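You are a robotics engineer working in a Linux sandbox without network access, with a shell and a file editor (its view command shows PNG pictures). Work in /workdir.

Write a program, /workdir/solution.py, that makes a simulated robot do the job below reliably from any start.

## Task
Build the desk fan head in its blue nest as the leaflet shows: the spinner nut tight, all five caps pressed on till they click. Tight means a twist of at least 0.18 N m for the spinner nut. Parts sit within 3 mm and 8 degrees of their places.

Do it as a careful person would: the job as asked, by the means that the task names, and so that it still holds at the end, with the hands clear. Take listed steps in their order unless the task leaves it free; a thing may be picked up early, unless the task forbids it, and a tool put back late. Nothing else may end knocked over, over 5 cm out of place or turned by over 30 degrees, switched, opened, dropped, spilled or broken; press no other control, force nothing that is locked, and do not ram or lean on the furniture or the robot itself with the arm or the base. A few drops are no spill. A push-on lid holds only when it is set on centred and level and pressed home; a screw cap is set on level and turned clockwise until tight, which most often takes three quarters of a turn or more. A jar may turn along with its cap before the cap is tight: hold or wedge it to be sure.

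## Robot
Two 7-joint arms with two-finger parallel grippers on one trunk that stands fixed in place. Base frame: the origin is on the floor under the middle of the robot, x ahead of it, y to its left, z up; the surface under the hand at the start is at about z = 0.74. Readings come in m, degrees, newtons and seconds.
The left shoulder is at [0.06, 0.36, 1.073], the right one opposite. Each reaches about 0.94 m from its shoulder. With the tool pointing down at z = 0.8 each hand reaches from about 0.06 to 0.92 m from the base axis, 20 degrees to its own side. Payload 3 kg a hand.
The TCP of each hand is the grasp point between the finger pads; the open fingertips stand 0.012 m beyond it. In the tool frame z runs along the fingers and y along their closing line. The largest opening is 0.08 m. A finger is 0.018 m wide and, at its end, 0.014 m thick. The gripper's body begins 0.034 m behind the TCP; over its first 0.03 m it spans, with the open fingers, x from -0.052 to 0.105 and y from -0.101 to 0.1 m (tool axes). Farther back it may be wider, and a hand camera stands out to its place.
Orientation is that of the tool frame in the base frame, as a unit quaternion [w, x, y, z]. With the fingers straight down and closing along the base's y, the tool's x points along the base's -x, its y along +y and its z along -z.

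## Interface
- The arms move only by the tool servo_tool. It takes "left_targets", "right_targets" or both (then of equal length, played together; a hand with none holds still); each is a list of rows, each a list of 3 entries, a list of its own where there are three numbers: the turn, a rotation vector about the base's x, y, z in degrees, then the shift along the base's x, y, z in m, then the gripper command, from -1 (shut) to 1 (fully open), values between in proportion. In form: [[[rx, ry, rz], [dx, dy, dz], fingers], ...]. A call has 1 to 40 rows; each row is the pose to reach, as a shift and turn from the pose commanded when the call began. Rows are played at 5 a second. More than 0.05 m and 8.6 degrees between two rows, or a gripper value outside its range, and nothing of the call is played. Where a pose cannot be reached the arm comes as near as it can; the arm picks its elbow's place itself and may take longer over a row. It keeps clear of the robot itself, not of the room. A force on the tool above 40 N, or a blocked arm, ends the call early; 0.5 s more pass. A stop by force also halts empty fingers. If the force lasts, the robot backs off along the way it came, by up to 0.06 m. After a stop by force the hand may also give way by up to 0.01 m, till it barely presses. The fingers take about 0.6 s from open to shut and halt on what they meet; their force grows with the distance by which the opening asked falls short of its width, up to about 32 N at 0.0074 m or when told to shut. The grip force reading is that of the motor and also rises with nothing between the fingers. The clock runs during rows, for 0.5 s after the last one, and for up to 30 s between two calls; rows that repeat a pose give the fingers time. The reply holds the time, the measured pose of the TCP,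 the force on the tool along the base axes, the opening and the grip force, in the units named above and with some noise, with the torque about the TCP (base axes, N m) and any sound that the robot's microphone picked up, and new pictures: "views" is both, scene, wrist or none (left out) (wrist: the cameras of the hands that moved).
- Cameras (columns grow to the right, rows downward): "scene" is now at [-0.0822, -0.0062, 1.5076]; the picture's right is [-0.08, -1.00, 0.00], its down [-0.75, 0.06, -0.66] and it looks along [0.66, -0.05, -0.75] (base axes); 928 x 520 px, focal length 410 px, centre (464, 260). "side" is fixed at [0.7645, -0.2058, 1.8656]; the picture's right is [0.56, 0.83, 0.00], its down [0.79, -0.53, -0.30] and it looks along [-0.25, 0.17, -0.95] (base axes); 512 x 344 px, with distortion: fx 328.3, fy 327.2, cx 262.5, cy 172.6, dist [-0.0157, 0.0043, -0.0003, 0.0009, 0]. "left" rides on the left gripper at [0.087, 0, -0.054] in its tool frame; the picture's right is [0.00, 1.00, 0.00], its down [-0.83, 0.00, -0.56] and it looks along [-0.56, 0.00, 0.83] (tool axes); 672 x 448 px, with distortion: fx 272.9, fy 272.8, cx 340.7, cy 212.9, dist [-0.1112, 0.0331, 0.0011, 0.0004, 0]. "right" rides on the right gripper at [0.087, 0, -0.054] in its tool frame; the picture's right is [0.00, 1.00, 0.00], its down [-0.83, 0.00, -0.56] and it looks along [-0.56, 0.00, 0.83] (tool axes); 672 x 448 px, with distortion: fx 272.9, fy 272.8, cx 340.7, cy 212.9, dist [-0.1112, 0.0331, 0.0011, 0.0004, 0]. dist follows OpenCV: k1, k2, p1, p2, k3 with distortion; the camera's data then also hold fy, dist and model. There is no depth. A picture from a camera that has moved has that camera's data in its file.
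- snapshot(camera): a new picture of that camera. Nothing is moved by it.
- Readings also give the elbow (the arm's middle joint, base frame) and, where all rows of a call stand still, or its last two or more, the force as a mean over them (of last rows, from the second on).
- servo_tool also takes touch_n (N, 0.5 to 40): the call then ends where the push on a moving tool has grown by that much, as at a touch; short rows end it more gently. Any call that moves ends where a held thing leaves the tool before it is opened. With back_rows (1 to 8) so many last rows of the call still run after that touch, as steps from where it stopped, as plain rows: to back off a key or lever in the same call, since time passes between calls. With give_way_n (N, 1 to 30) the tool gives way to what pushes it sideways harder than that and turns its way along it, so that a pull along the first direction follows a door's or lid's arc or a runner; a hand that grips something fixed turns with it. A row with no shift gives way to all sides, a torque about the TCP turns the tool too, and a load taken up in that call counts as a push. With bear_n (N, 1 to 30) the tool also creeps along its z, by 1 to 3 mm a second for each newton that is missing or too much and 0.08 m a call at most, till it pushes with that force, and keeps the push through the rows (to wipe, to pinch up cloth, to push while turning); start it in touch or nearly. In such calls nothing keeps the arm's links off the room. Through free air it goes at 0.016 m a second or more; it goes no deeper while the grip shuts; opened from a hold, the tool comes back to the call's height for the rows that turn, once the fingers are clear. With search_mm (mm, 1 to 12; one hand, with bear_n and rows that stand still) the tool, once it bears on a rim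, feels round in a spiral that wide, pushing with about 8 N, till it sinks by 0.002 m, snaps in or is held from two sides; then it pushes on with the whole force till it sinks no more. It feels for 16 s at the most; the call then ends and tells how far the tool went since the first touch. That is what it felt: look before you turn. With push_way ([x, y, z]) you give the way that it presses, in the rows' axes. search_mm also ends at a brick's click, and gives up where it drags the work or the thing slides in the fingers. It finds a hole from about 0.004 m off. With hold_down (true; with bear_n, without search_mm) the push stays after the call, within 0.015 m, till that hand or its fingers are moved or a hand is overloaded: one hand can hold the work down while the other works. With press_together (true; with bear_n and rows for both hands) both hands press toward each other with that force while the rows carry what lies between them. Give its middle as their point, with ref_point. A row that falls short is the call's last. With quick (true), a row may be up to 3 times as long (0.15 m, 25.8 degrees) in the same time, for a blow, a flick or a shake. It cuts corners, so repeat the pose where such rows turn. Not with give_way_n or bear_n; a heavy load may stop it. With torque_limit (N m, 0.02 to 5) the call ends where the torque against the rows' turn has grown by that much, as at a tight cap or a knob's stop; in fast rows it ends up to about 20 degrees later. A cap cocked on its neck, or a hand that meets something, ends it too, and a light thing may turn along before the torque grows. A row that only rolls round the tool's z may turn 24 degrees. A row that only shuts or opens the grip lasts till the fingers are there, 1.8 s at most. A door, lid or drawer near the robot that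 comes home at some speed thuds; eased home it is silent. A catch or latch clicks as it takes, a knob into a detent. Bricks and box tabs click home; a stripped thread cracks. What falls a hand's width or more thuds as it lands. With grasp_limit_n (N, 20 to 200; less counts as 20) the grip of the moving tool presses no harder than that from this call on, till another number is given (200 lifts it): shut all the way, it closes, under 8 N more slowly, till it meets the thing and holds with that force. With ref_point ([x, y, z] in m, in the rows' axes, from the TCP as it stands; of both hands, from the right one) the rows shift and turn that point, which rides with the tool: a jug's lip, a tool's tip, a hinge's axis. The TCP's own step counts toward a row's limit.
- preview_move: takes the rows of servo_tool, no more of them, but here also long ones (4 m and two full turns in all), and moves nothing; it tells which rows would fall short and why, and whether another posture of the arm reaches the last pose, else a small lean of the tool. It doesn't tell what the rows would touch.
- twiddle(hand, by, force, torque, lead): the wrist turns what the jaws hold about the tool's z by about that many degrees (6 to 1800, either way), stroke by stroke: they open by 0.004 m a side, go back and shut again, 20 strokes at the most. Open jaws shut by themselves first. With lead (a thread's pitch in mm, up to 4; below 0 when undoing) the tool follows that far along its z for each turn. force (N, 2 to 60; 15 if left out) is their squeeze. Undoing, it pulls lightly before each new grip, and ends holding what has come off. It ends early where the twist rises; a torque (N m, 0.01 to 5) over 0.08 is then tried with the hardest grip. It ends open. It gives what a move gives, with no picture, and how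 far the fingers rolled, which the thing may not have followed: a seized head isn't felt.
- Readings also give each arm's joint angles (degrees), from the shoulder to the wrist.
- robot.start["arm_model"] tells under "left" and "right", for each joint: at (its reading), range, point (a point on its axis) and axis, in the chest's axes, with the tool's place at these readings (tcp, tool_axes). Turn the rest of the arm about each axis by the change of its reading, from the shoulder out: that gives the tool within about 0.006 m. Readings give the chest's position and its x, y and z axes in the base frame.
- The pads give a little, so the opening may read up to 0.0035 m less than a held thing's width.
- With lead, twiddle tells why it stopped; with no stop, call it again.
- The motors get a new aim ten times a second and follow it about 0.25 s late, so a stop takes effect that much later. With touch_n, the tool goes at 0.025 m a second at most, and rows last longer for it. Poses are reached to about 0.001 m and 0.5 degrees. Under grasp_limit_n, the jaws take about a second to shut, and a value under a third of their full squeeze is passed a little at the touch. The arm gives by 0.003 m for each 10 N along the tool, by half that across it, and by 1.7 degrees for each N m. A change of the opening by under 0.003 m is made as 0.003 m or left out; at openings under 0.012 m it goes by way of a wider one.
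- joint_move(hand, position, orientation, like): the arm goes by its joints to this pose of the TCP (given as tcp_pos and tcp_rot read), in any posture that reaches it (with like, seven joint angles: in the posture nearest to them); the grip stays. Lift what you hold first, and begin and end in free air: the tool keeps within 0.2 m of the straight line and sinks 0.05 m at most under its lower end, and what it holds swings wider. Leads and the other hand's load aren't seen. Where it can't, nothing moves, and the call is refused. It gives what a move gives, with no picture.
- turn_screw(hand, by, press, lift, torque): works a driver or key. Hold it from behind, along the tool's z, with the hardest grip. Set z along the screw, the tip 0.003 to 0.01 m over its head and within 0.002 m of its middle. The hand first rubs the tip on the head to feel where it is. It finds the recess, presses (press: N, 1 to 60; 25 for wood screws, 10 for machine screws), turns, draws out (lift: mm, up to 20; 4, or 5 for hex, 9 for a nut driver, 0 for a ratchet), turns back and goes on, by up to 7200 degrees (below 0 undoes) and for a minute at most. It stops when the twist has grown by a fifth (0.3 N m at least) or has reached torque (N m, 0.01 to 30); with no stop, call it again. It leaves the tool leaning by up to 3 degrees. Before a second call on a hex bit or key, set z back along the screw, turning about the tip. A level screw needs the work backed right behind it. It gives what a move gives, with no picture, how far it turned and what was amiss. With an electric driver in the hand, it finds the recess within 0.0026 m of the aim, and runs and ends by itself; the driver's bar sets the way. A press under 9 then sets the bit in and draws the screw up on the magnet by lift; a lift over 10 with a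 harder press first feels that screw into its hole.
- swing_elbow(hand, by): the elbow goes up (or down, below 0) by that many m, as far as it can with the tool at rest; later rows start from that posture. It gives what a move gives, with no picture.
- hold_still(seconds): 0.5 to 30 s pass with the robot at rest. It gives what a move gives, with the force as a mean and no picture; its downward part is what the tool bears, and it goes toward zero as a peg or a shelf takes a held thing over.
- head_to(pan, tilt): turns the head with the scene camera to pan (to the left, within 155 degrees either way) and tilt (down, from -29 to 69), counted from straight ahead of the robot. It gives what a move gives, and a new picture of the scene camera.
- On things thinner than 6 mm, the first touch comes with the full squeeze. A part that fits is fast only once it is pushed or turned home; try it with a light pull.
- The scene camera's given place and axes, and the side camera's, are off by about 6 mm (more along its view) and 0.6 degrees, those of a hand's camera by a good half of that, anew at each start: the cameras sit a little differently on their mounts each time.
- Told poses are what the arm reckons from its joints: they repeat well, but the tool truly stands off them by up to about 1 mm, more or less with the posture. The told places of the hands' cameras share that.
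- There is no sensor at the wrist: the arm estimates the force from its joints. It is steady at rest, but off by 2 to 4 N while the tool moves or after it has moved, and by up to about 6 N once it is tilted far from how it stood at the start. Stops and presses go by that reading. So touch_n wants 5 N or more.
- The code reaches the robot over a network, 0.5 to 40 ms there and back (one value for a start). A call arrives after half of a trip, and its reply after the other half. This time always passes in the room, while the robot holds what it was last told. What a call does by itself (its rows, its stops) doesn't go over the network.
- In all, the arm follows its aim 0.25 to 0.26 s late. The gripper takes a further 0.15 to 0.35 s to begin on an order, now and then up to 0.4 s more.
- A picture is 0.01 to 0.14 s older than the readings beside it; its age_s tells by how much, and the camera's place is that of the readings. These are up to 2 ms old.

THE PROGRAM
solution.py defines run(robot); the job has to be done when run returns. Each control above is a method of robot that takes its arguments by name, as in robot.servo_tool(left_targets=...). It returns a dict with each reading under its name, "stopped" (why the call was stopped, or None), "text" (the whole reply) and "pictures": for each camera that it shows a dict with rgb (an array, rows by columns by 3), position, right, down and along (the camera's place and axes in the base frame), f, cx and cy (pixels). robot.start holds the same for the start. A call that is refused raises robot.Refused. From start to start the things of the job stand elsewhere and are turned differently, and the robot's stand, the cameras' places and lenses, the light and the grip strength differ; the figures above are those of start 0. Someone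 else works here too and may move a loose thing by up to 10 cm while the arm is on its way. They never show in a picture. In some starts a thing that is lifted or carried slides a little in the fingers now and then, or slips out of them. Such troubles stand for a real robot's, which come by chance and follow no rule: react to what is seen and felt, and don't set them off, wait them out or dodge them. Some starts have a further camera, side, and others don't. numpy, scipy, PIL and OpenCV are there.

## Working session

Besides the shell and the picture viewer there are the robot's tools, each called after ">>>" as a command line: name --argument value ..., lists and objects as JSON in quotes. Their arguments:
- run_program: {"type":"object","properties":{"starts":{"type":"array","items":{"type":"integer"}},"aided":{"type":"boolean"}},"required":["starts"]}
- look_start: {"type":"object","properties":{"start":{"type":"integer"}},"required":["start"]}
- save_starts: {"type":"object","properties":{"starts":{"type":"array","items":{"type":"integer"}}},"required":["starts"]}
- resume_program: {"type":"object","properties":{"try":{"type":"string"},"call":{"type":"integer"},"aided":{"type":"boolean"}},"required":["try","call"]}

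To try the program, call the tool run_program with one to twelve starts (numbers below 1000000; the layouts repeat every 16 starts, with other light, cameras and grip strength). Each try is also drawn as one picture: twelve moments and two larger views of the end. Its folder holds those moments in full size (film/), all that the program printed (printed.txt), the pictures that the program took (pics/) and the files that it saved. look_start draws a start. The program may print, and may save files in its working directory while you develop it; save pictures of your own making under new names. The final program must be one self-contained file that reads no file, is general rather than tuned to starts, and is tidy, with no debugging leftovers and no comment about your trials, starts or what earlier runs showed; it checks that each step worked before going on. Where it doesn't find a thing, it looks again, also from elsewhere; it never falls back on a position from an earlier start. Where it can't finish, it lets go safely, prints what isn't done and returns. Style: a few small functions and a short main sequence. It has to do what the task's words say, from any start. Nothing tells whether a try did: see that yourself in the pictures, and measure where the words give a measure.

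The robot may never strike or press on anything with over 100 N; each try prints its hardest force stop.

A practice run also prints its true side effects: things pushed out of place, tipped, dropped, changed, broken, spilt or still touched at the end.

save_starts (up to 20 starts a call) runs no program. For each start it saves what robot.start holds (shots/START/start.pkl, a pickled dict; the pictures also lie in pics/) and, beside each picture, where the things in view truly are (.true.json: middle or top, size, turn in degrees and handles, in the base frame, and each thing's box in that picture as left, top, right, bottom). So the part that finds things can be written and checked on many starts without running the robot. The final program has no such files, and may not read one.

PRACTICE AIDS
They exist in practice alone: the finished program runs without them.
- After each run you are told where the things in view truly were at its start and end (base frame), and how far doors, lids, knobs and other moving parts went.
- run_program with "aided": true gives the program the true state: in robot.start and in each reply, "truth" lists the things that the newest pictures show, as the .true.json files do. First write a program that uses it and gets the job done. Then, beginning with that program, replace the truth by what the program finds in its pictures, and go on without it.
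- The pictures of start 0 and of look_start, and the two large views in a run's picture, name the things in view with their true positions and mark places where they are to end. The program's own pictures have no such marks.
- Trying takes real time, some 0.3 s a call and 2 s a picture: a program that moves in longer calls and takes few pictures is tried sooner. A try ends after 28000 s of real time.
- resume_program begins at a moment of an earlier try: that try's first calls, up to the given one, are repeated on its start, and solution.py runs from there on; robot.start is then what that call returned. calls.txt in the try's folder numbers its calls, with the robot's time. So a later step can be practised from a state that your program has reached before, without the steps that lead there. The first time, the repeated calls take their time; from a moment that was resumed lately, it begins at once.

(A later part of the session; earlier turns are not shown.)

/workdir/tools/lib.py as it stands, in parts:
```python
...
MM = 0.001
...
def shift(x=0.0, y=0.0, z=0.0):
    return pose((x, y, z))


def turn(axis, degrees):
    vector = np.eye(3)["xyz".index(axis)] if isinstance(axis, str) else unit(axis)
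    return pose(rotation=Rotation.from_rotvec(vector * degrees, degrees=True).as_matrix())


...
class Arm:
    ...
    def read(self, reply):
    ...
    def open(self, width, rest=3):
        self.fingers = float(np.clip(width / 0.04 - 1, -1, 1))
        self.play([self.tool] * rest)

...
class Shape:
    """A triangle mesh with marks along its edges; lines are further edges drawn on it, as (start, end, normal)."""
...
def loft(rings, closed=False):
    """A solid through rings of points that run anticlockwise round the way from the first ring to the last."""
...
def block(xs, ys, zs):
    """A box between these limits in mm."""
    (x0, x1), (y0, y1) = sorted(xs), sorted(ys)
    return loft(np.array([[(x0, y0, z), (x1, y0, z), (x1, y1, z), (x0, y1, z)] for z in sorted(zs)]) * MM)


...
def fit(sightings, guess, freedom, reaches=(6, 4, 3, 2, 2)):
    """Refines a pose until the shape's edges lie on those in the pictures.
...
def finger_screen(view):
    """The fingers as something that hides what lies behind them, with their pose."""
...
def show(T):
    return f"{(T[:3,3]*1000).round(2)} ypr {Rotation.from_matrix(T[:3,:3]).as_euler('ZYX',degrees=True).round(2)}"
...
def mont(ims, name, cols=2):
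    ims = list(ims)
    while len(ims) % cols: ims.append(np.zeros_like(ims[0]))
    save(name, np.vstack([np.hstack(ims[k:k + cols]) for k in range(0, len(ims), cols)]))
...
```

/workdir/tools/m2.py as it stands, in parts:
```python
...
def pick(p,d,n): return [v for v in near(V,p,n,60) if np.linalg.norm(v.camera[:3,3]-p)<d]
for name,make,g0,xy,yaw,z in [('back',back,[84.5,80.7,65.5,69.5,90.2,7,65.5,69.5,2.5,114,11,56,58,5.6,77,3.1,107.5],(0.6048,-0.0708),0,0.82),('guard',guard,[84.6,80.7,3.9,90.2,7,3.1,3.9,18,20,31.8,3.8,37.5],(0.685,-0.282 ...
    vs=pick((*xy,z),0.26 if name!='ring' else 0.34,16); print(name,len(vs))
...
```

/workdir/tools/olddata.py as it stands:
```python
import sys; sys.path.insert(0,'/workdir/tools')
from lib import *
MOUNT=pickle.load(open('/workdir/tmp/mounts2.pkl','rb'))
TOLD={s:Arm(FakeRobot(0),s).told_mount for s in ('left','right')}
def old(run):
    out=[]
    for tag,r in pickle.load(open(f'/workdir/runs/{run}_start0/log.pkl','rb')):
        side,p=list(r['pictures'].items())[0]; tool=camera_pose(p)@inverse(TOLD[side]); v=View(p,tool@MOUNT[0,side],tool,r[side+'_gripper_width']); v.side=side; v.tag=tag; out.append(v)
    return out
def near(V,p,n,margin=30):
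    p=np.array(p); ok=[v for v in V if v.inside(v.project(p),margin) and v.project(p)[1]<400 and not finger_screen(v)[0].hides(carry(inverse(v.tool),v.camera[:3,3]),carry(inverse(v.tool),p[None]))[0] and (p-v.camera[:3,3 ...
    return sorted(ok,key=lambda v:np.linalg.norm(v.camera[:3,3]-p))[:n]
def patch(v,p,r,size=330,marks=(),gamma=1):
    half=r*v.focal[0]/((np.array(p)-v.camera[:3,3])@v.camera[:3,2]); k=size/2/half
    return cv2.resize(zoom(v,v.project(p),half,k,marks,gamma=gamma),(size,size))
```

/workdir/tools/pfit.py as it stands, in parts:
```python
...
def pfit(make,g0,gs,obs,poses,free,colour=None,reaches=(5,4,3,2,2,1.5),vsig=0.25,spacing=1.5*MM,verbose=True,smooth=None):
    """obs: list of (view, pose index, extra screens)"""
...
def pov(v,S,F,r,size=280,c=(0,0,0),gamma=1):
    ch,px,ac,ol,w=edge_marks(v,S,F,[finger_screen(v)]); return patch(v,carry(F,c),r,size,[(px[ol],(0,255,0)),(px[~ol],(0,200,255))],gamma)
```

View /workdir/tmp/a.png

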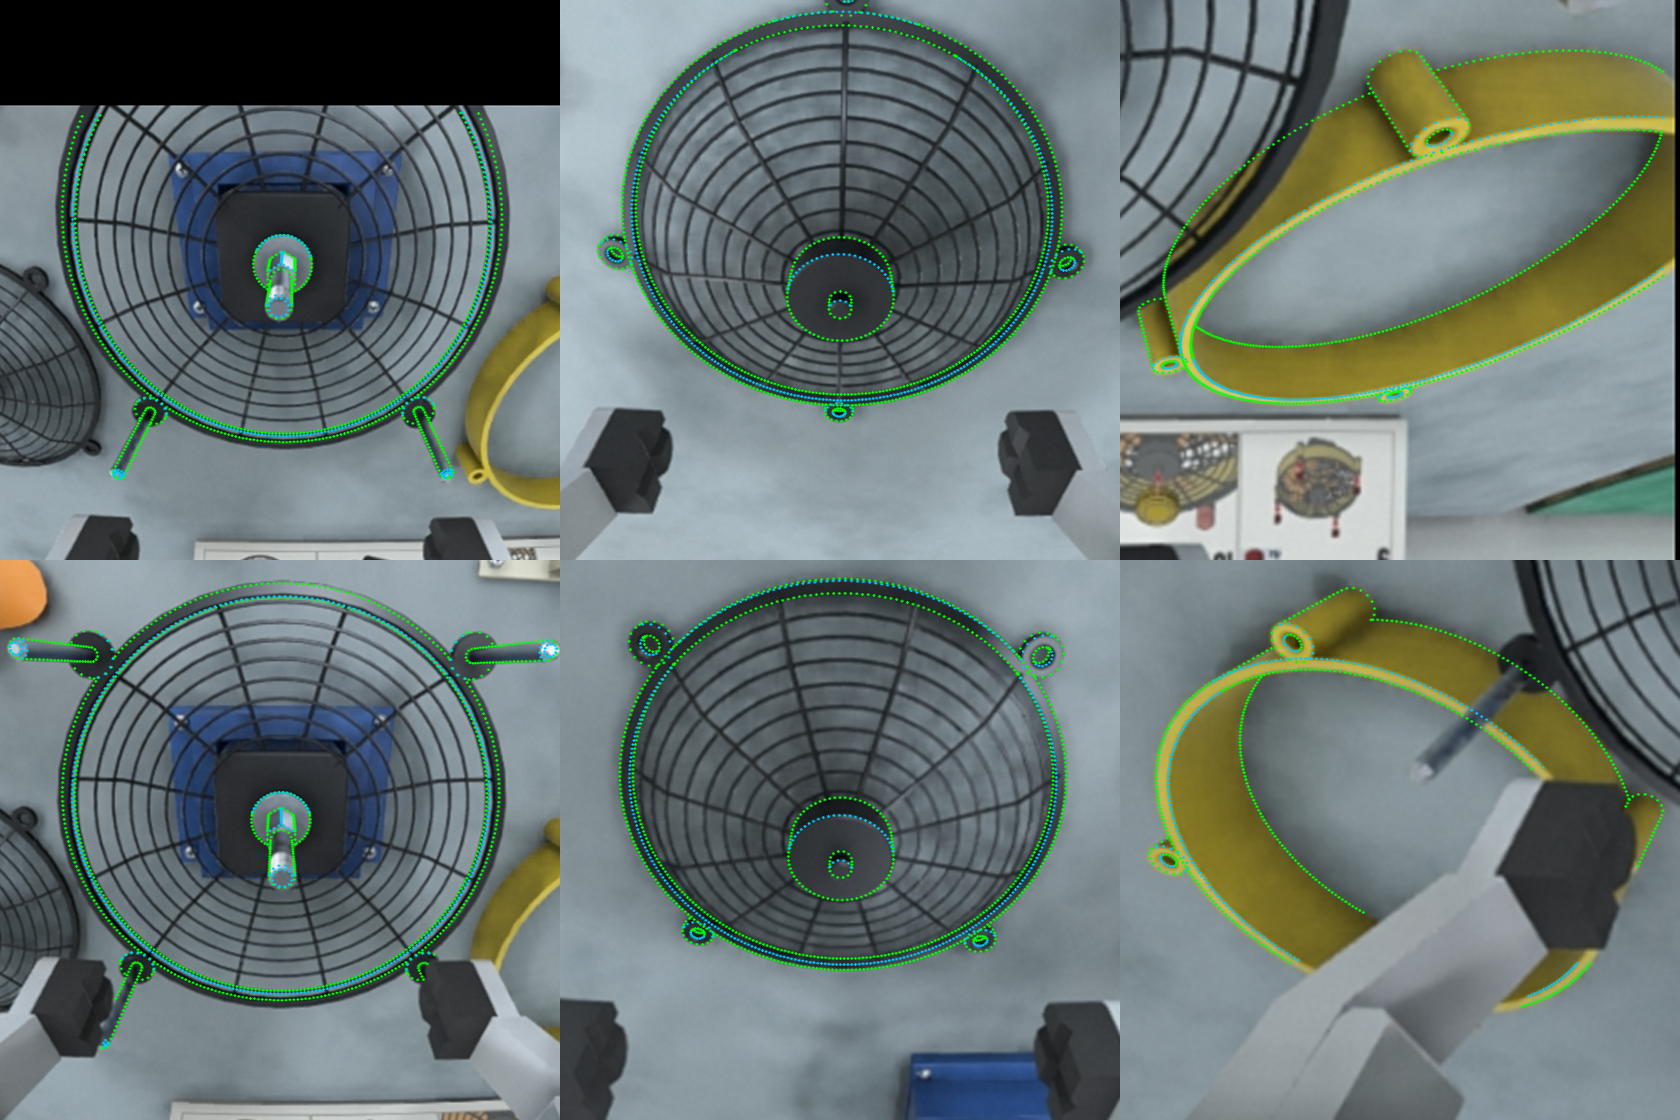

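```bash
cd /workdir/tools; python3 - <<'E'
s=open('m2.py').read()
s=s.replace("[84.5,80.7,65.5,69.5,90.2,7,65.5,69.5,2.5,114,11,56,58,5.6,77,3.1,107.5]","[84.7,80.7,68.5,72.3,90.2,7.2,68.5,72.3,2.5,115,12,55.5,58.4,5.7,78.6,3.85,109]").replace("(0.6048,-0.0708)","(0.6051,-0.0706)")
open('m2.py','w').write(s)
E
python3 m2.py | head -3
cat > m3.py <<'E'
from pfit import *
V=old('005')+old('006')+old('004')
def orange(c):
    r,g,b=np.moveaxis(c,-1,0); s=(r-b)/(r+b+10); h=(g-b)/np.maximum(r-b,1)
    return np.clip((s-0.15)/0.15,0,1)*np.clip((h-0.2)/0.1,0,1)*np.clip((0.8-h)/0.1,0,1)
XS=np.array([5,9,13,18,23,28,33,38,43,47,50,52.5]); K=len(XS)
def blade(g):
    bx,by,bz,px,py,pz,th=g[:7]; s=g[7:].reshape(K,7); rings=[]
    t=np.linspace(-1,1,7)
    for x,(yc,zc,ch,pi,cam,sw,bow) in zip(XS,s):
        a=np.radians(pi); u=np.array([0,np.cos(a),np.sin(a)]); n=np.array([0,-np.sin(a),np.cos(a)])
        mid=np.array([x,yc,zc])+t[:,None]*(ch/2*u+[sw,0,0])+(1-t[:,None]**2)*(cam*n+[bow,0,0])
        rings.append(np.r_[mid-n*th/2,(mid+n*th/2)[::-1]]*MM)
    return [block((-bx,bx),(-by,by),(0,bz)),block((-px,px),(-py,py),(-pz,0)),loft(rings)],[]
ch=np.interp(XS,[5,13,23,33,40,47,52.5],[13,16,30,43,47,42,22]); pi=np.interp(XS,[5,13,28,52],[75,65,50,40])
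g0=np.r_[5,6,16,2.6,4.1,8,1.6,np.c_[0*XS,np.interp(XS,[5,40],[8,11]),ch,pi,0*XS,0*XS,0*XS].ravel()]
c=np.array([24,0,10.5])*MM
poses=[shift(0.512,-0.211,0.748)@turn('z',132)@turn('x',-47)@shift(*-c)]+[shift(0.471,y,0.769)@shift(*-c) for y in (0.115,0.165,0.215,0.265)]
if __name__=='__main__':
    S=Shape(*blade(g0),colour=orange); ims=[]
    vs=near(V,poses[0][:3,3],4); ims+=[pov(v,S,poses[0],0.04,300,c) for v in vs]
    vs=near(V,poses[2][:3,3],4); ims+=[pov(v,S,poses[2],0.04,300,c) for v in vs]
    mont(ims,'a.png',4)
E
python3 m3.py
```

```text
back 12
g [85.05, 79.75, 69.69, 72.27, 90.01, 7.45, 70.62, 74.21, 2.43, 115.75, 12.01, 57.8, 58.15, 5.75, 78.57, 3.86, 111.08] med 0.33 viewdev [0.33 0.26 0.46]
    [605.39 -70.11 740.  ] ypr [-0.03  0.01  0.02]
```

View /workdir/tmp/a.png

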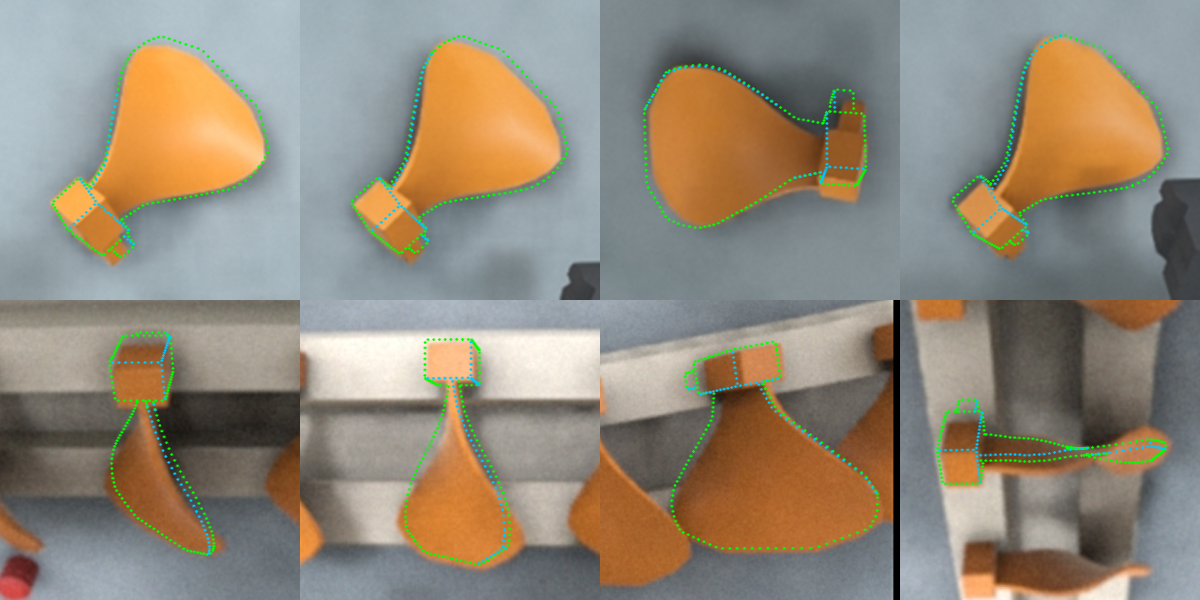

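```bash
cd /workdir/tools; cat > m4.py <<'E'
from m3 import *
S=Shape(*blade(g0),colour=orange)
rack=(Shape([block((436,456),(20,340),(740,757))]),np.eye(4))
sets=[near(V,poses[0][:3,3],18)]+[[v for v in near(V,p[:3,3],6) if v.side=='left' and np.linalg.norm(v.camera[:3,3]-p[:3,3])<0.22] for p in poses[1:]]
for j,vs in enumerate(sets):
    poses[j],a=fit([(v,S,[finger_screen(v),rack]) for v in vs],poses[j],(3,3,3,5,5,5),(10,8,6,4,3)); print(len(vs),a,show(poses[j]))
obs=[(v,j,[rack]+[(S,poses[k]) for k in range(1,5) if k!=j and j>0]) for j,vs in enumerate(sets) for v in vs]
D=[]
for k in range(1,K-1):
    h0,h1=XS[k]-XS[k-1],XS[k+1]-XS[k]
    for q,s in enumerate([.02,.02,.1 if k<8 else 1,.08,.02,.02,.02]):
        r=np.zeros(len(g0)); r[7+7*(k-1)+q]=1/h0; r[7+7*k+q]=-1/h0-1/h1; r[7+7*(k+1)+q]=1/h1; D.append(r/((h0+h1)/2)/s)
gs=np.r_[[1]*6,.4,np.tile([3,3,5,10,2,.6,.6],K)]; gs[7+5:7+7]=0.01
g,P,F,S=pfit(blade,g0,gs,obs,poses,(3,3,3,5,5,5),orange,reaches=(7,6,5,4,3,3,2,2,1.5,1.5),vsig=0.35,smooth=np.array(D),verbose=False)
print(g[:7].round(2)); print(np.c_[XS,g[7:].reshape(K,7)].round(1))
for p in P: print(show(p))
v=np.concatenate([p[0] for p in S.pieces])*1e3; print(v.min(0),v.max(0))
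pickle.dump((g,P),open('../tmp/blade.pkl','wb'))
mont([pov(obs[i][0],S,F[i],0.036,400,c) for i in (0,2,5,8,12,len(obs)-1,len(obs)-6,len(obs)-8)],'a.png',4)
E
time python3 m4.py
```

```text
18 0.3994814181278352 [ 533.81 -224.58  748.76] ypr [132.48  15.64 -43.69]
4 0.34771703100423257 [447.86 115.48 759.42] ypr [-1.84  0.6  -0.36]
4 0.3164655103038683 [447.87 165.85 760.1 ] ypr [-1.98  0.24  0.87]
4 0.26792297685821304 [447.85 215.3  761.47] ypr [-1.57  2.13  1.1 ]
4 0.37617107010602685 [447.95 265.41 761.36] ypr [-1.7   1.2   3.33]
[ 4.85  5.84 13.53  2.79  4.29  9.76  1.76]
[[ 5.  -0.1  6.9 13.5 87.5  1.  -0.  -0. ]
 [ 9.  -0.   7.2 14.7 83.9  0.3  0.   0.1]
 [13.  -0.1  7.5 17.4 79.9 -0.3  0.1  0.1]
 [18.  -0.1  7.8 22.5 73.9 -0.8  0.1  0.2]
 [23.  -0.1  7.9 29.  67.7 -0.7 -0.   0.2]
 [28.  -0.3  8.1 35.5 60.4 -0.3 -0.2  0.1]
 [33.  -0.5  8.5 41.1 52.7  0.4 -0.4 -0. ]
 [38.  -0.5  8.8 44.9 44.6  0.8 -0.5 -0.1]
 [43.  -0.1  9.1 46.4 37.3  0.7 -0.4  0. ]
 [47.   0.2  9.2 41.8 35.9  0.6 -0.2  0.1]
 [50.   0.2  9.3 32.9 35.7  0.4 -0.1  0.3]
 [52.5  0.1  9.5 21.7 35.5  0.3  0.   0.4]]
[ 532.37 -225.55  750.55] ypr [132.03  17.06 -43.8 ]
[447.65 115.06 762.26] ypr [ 0.23  1.47 -2.34]
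[447.6  165.01 762.4 ] ypr [ 0.27  1.45 -2.19]
[447.65 215.03 762.27] ypr [ 0.18  1.63 -2.33]
[447.63 264.94 762.34] ypr [ 0.12  1.72 -2.26]
[ -4.84554428 -19.09099719  -9.75865401] [52.93866345 18.87499941 25.36075421]
real	0m4.556s
user	0m5.940s
sys	0m0.204s
```

View /workdir/tmp/a.png

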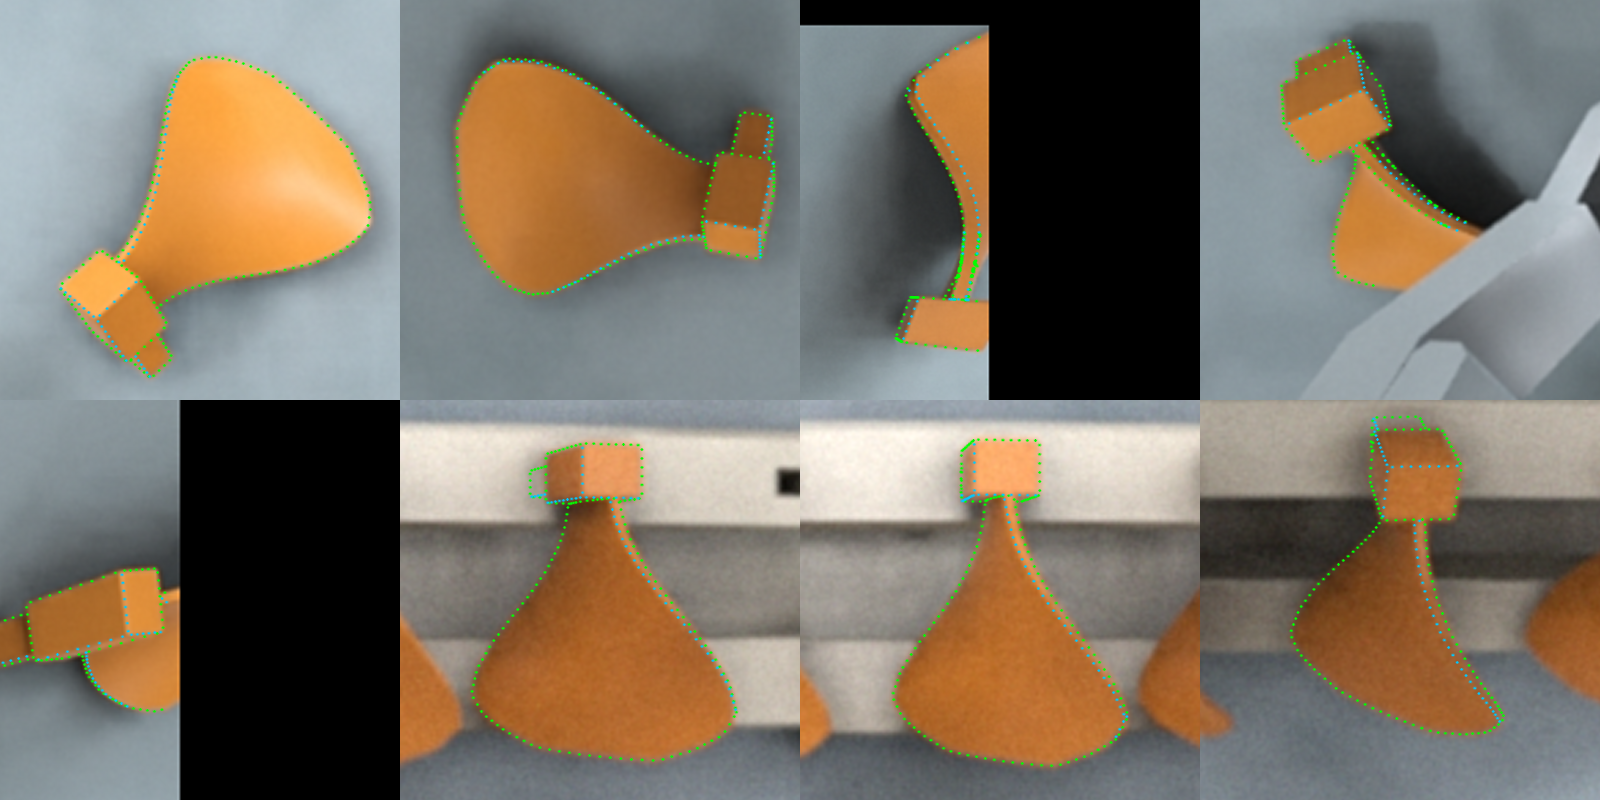

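```bash
cd /workdir && ls && ls src exp tools tmp | head -150 && wc -l src/*.py && cat build.sh && cat src/00_head.py src/10_geometry.py src/20_arm.py
```

```text
build.sh
exp
log.txt
pics
runs
shots
solution.py
src
start0
tmp
tools
exp:
calib.py
devlib.py

src:
00_head.py
10_geometry.py
20_arm.py
30_view.py
40_shapes.py
50_fit.py
55_calibrate.py

tmp:
a.png
b.png
blade.pkl
c.png
leaf.png
mounts.pkl
mounts2.pkl
pairs.pkl
scenes0.png
scenes1.png
scenes2.png
scenes3.png

tools:
ba.py
ba2.py
base0.py
fingerfit.py
geo.py
layouts.py
lib.py
m1.py
m2.py
m3.py
m4.py
offline_tail.py
olddata.py
pfit.py
   15 src/00_head.py
   60 src/10_geometry.py
  124 src/20_arm.py
   46 src/30_view.py
   88 src/40_shapes.py
   79 src/50_fit.py
   42 src/55_calibrate.py
  454 total
#!/bin/bash
# ./build.sh exp/name.py : development build ; ./build.sh : final build
cd /workdir
if [ -n "$1" ]; then cat src/*.py exp/devlib.py "$@" > solution.py; else cat src/*.py | grep -v '# dev$' > solution.py; fi
cat src/*.py > tools/lib.py
cat tools/offline_tail.py >> tools/lib.py
python3 -c "import ast;ast.parse(open('solution.py').read())"
"""Builds the desk fan head in its nest. Lengths are in metres, angles in degrees, poses are 4 x 4 matrices."""
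import itertools

import cv2
import numpy as np
from scipy.spatial.transform import Rotation

MM = 0.001
TABLE = 0.74
TRAVEL = 0.99


class Failed(Exception):
    """A step did not work out."""


# ---------------------------------------------------------------- geometry

def pose(place=(0, 0, 0), rotation=np.eye(3)):
    result = np.eye(4)
    result[:3, :3], result[:3, 3] = rotation, place
    return result


def shift(x=0.0, y=0.0, z=0.0):
    return pose((x, y, z))


def turn(axis, degrees):
    vector = np.eye(3)["xyz".index(axis)] if isinstance(axis, str) else unit(axis)
    return pose(rotation=Rotation.from_rotvec(vector * degrees, degrees=True).as_matrix())


def unit(vectors):
    return vectors / np.maximum(np.linalg.norm(vectors, axis=-1, keepdims=True), 1e-12)


def inverse(frame):
    return pose(-frame[:3, :3].T @ frame[:3, 3], frame[:3, :3].T)


def carry(frame, points):
    return np.asarray(points) @ frame[:3, :3].T + frame[:3, 3]


def difference(start, end):
    """The shift and the turn (a rotation vector) that lead from one pose to another."""
    return end[:3, 3] - start[:3, 3], Rotation.from_matrix(end[:3, :3] @ start[:3, :3].T).as_rotvec(degrees=True)


def apart(start, end):
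    return tuple(np.linalg.norm(part) for part in difference(start, end))


def between(start, end, share):
    step, twist = difference(start, end)
    return pose(start[:3, 3] + step * share, Rotation.from_rotvec(twist * share, degrees=True).as_matrix() @ start[:3, :3])


def heading(frame):
    return np.degrees(np.arctan2(frame[1, 0], frame[0, 0]))


def tilt(frame):
    return np.degrees(np.arccos(np.clip(frame[2, 2], -1, 1)))


def wrap(degrees, period=360):
    return (degrees + period / 2) % period - period / 2


def downward(yaw=0.0, lean=0.0, roll=0.0):
    """The tool pointing down; at yaw 0 its camera is on the robot's side, and lean swings the fingers away from it."""
    return turn("z", yaw) @ turn("x", roll) @ turn("y", 180 - lean)


# ---------------------------------------------------------------- arms

class Kinematics:
    """Forward and inverse kinematics of one arm, for many poses at once."""
    REST = np.array([0, 25, 0, 100, 0, 60, -45.0])
    STIFF = np.array([0.2, 0.1, 1.0, 0.0, 0.6, 0.1, 0.0])

    def __init__(self, model, chest):
        self.zero, self.limits = np.array(model["at"]), np.array(model["range"])
        self.limits = self.limits + [6, -6]
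        self.limits[3] = 38, 160
        self.points = carry(chest, model["point"])
        self.axes = unit(np.array(model["axis"])) @ chest[:3, :3].T
        self.tool = chest @ pose(model["tcp"], Rotation.from_matrix(np.array(model["tool_axes"]).T).as_matrix())
        self.shoulder = self.points[0]

    def forward(self, joints):
        """Tool poses, and each joint's place and axis."""
        joints = np.atleast_2d(joints)
        rotation, offset = np.tile(np.eye(3), (len(joints), 1, 1)), np.zeros((len(joints), 3))
        places, axes = [], []
        for point, axis, angles in zip(self.points, self.axes, np.radians(joints - self.zero).T):
            places.append(rotation @ point + offset)
            axes.append(rotation @ axis)
            cross = np.cross(np.eye(3), axis)
            spin = np.eye(3) + np.sin(angles)[:, None, None] * cross + (1 - np.cos(angles))[:, None, None] * (cross @ cross)
            rotation = rotation @ spin
            offset = places[-1] - rotation @ point
        tools = np.tile(np.eye(4), (len(joints), 1, 1))
        tools[:, :3, :3], tools[:, :3, 3] = rotation @ self.tool[:3, :3], rotation @ self.tool[:3, 3] + offset
        return tools, np.stack(places, 1), np.stack(axes, 1)

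    def errors(self, tools, targets):
        twist = Rotation.from_matrix(targets[:, :3, :3] @ tools[:, :3, :3].transpose(0, 2, 1)).as_rotvec()
        return np.c_[targets[:, :3, 3] - tools[:, :3, 3], 0.2 * twist]

    def seeds(self, targets):
        joints = np.tile(self.REST, (len(targets), 1))
        way = targets[:, :3, 3] - 0.2 * targets[:, :3, 2] - self.shoulder
        joints[:, 0] = np.degrees(np.arctan2(way[:, 1], way[:, 0])) * self.axes[0, 2]
        tools, _, axes = self.forward(joints)
        twist = Rotation.from_matrix(targets[:, :3, :3] @ tools[:, :3, :3].transpose(0, 2, 1)).as_rotvec(degrees=True)
        joints[:, 6] += (twist * axes[:, 6]).sum(1)
        return joints

    def solve(self, targets, joints=None):
        """Joint angles for these tool poses, and whether each pose is reached."""
        targets = np.array(targets).reshape(-1, 4, 4)
        joints = self.seeds(targets) if joints is None else np.array(np.broadcast_to(joints, (len(targets), 7)))
        for step in range(40):
            tools, places, axes = self.forward(joints)
            jacobian = np.concatenate([np.cross(axes, tools[:, None, :3, 3] - places), 0.2 * axes], 2).transpose(0, 2, 1)
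            inside = np.minimum(joints - self.limits[:, 0], self.limits[:, 1] - joints)
            ease = 0.15 * self.STIFF * (self.REST - joints) + np.sign(self.limits.mean(1) - joints) * np.maximum(15 - inside, 0) * 0.4
            ease = np.radians(ease) * (step < 28)
            wanted = self.errors(tools, targets) - np.einsum("nij,nj->ni", jacobian, ease)
            gain = np.linalg.solve(jacobian @ jacobian.transpose(0, 2, 1) + 2e-4 * np.eye(6), wanted[..., None])
            change = np.degrees(ease + (jacobian * gain).sum(1))
            change *= 20 / np.maximum(np.abs(change).max(1, keepdims=True), 20)
            joints = np.clip(joints + change, *self.limits.T)
        return joints, np.linalg.norm(self.errors(self.forward(joints)[0], targets), axis=1) < 0.7 * MM

    def strain(self, joints):
        """How awkward postures are: 0 in the middle of the ranges, about 1 for each joint at its end."""
        inside = np.minimum(joints - self.limits[:, 0], self.limits[:, 1] - joints)
        return (np.clip(1 - inside / 25, 0, 1) ** 2).sum(-1) + (np.abs(joints[..., [2, 4]]).sum(-1) / 150) ** 2


class Arm:
    """One arm with its gripper and camera."""

    def __init__(self, robot, side):
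        self.robot, self.side, self.fingers = robot, side, 1.0
        start = robot.start
        self.chain = Kinematics(start["arm_model"][side], pose(start["chest position"], np.array(start["chest axes"]).T))
        self.read(start)
        self.told_mount = inverse(self.tool) @ camera_pose(start["pictures"][side])
        self.mount = self.told_mount

    def read(self, reply):
        def get(name):
            return np.array(reply[f"{self.side}_{name}"])
        self.tool = pose(get("tcp_pos"), Rotation.from_quat(np.roll(get("tcp_rot"), -1)).as_matrix())
        self.joints, self.force, self.torque = get("joint angles"), get("force"), get("ft_torque")
        self.width = float(get("gripper_width"))
        self.reply = reply
        return reply

    def play(self, poses, **options):
        """Leads the tool through these poses in one call."""
        rows = [[twist.tolist(), step.tolist(), self.fingers] for step, twist in (difference(self.tool, p) for p in poses)]
        return self.read(self.robot.servo_tool(**{f"{self.side}_targets": rows}, **options))

    def line(self, target, speed=0.2, rest=0, **options):
        """Moves the tool along a straight line; tells whether it got to the end without a stop."""
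        length, angle = apart(self.tool, target)
        count = int(np.clip(np.ceil(max(length * 5 / speed, angle / 8)), 1, 40 - rest))
        poses = [between(self.tool, target, k / count) for k in range(1, count + 1)] + [target] * rest
        return not self.play(poses, **options)["stopped"]

    def settle(self, target, within=0.15 * MM):
        """Corrects the tool's pose in free air until it reads as the target."""
        for _ in range(4):
            length, angle = apart(self.tool, target)
            if length < within and angle < 0.15:
                return
            self.line(target, rest=1)

    def open(self, width, rest=3):
        self.fingers = float(np.clip(width / 0.04 - 1, -1, 1))
        self.play([self.tool] * rest)

    def swing(self, target, joints):
        """Goes by the joints, through free air."""
        quaternion = np.roll(Rotation.from_matrix(target[:3, :3]).as_quat(), 1)
        self.read(self.robot.joint_move(hand=self.side, position=target[:3, 3].tolist(), orientation=quaternion.tolist(),
                                        like=[float(angle) for angle in joints]))

    def look(self):
        picture = self.robot.snapshot(camera=self.side)["pictures"][self.side]
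        self.tool = camera_pose(picture) @ inverse(self.told_mount)
        return View(picture, self.tool @ self.mount, self.tool, self.width)
```

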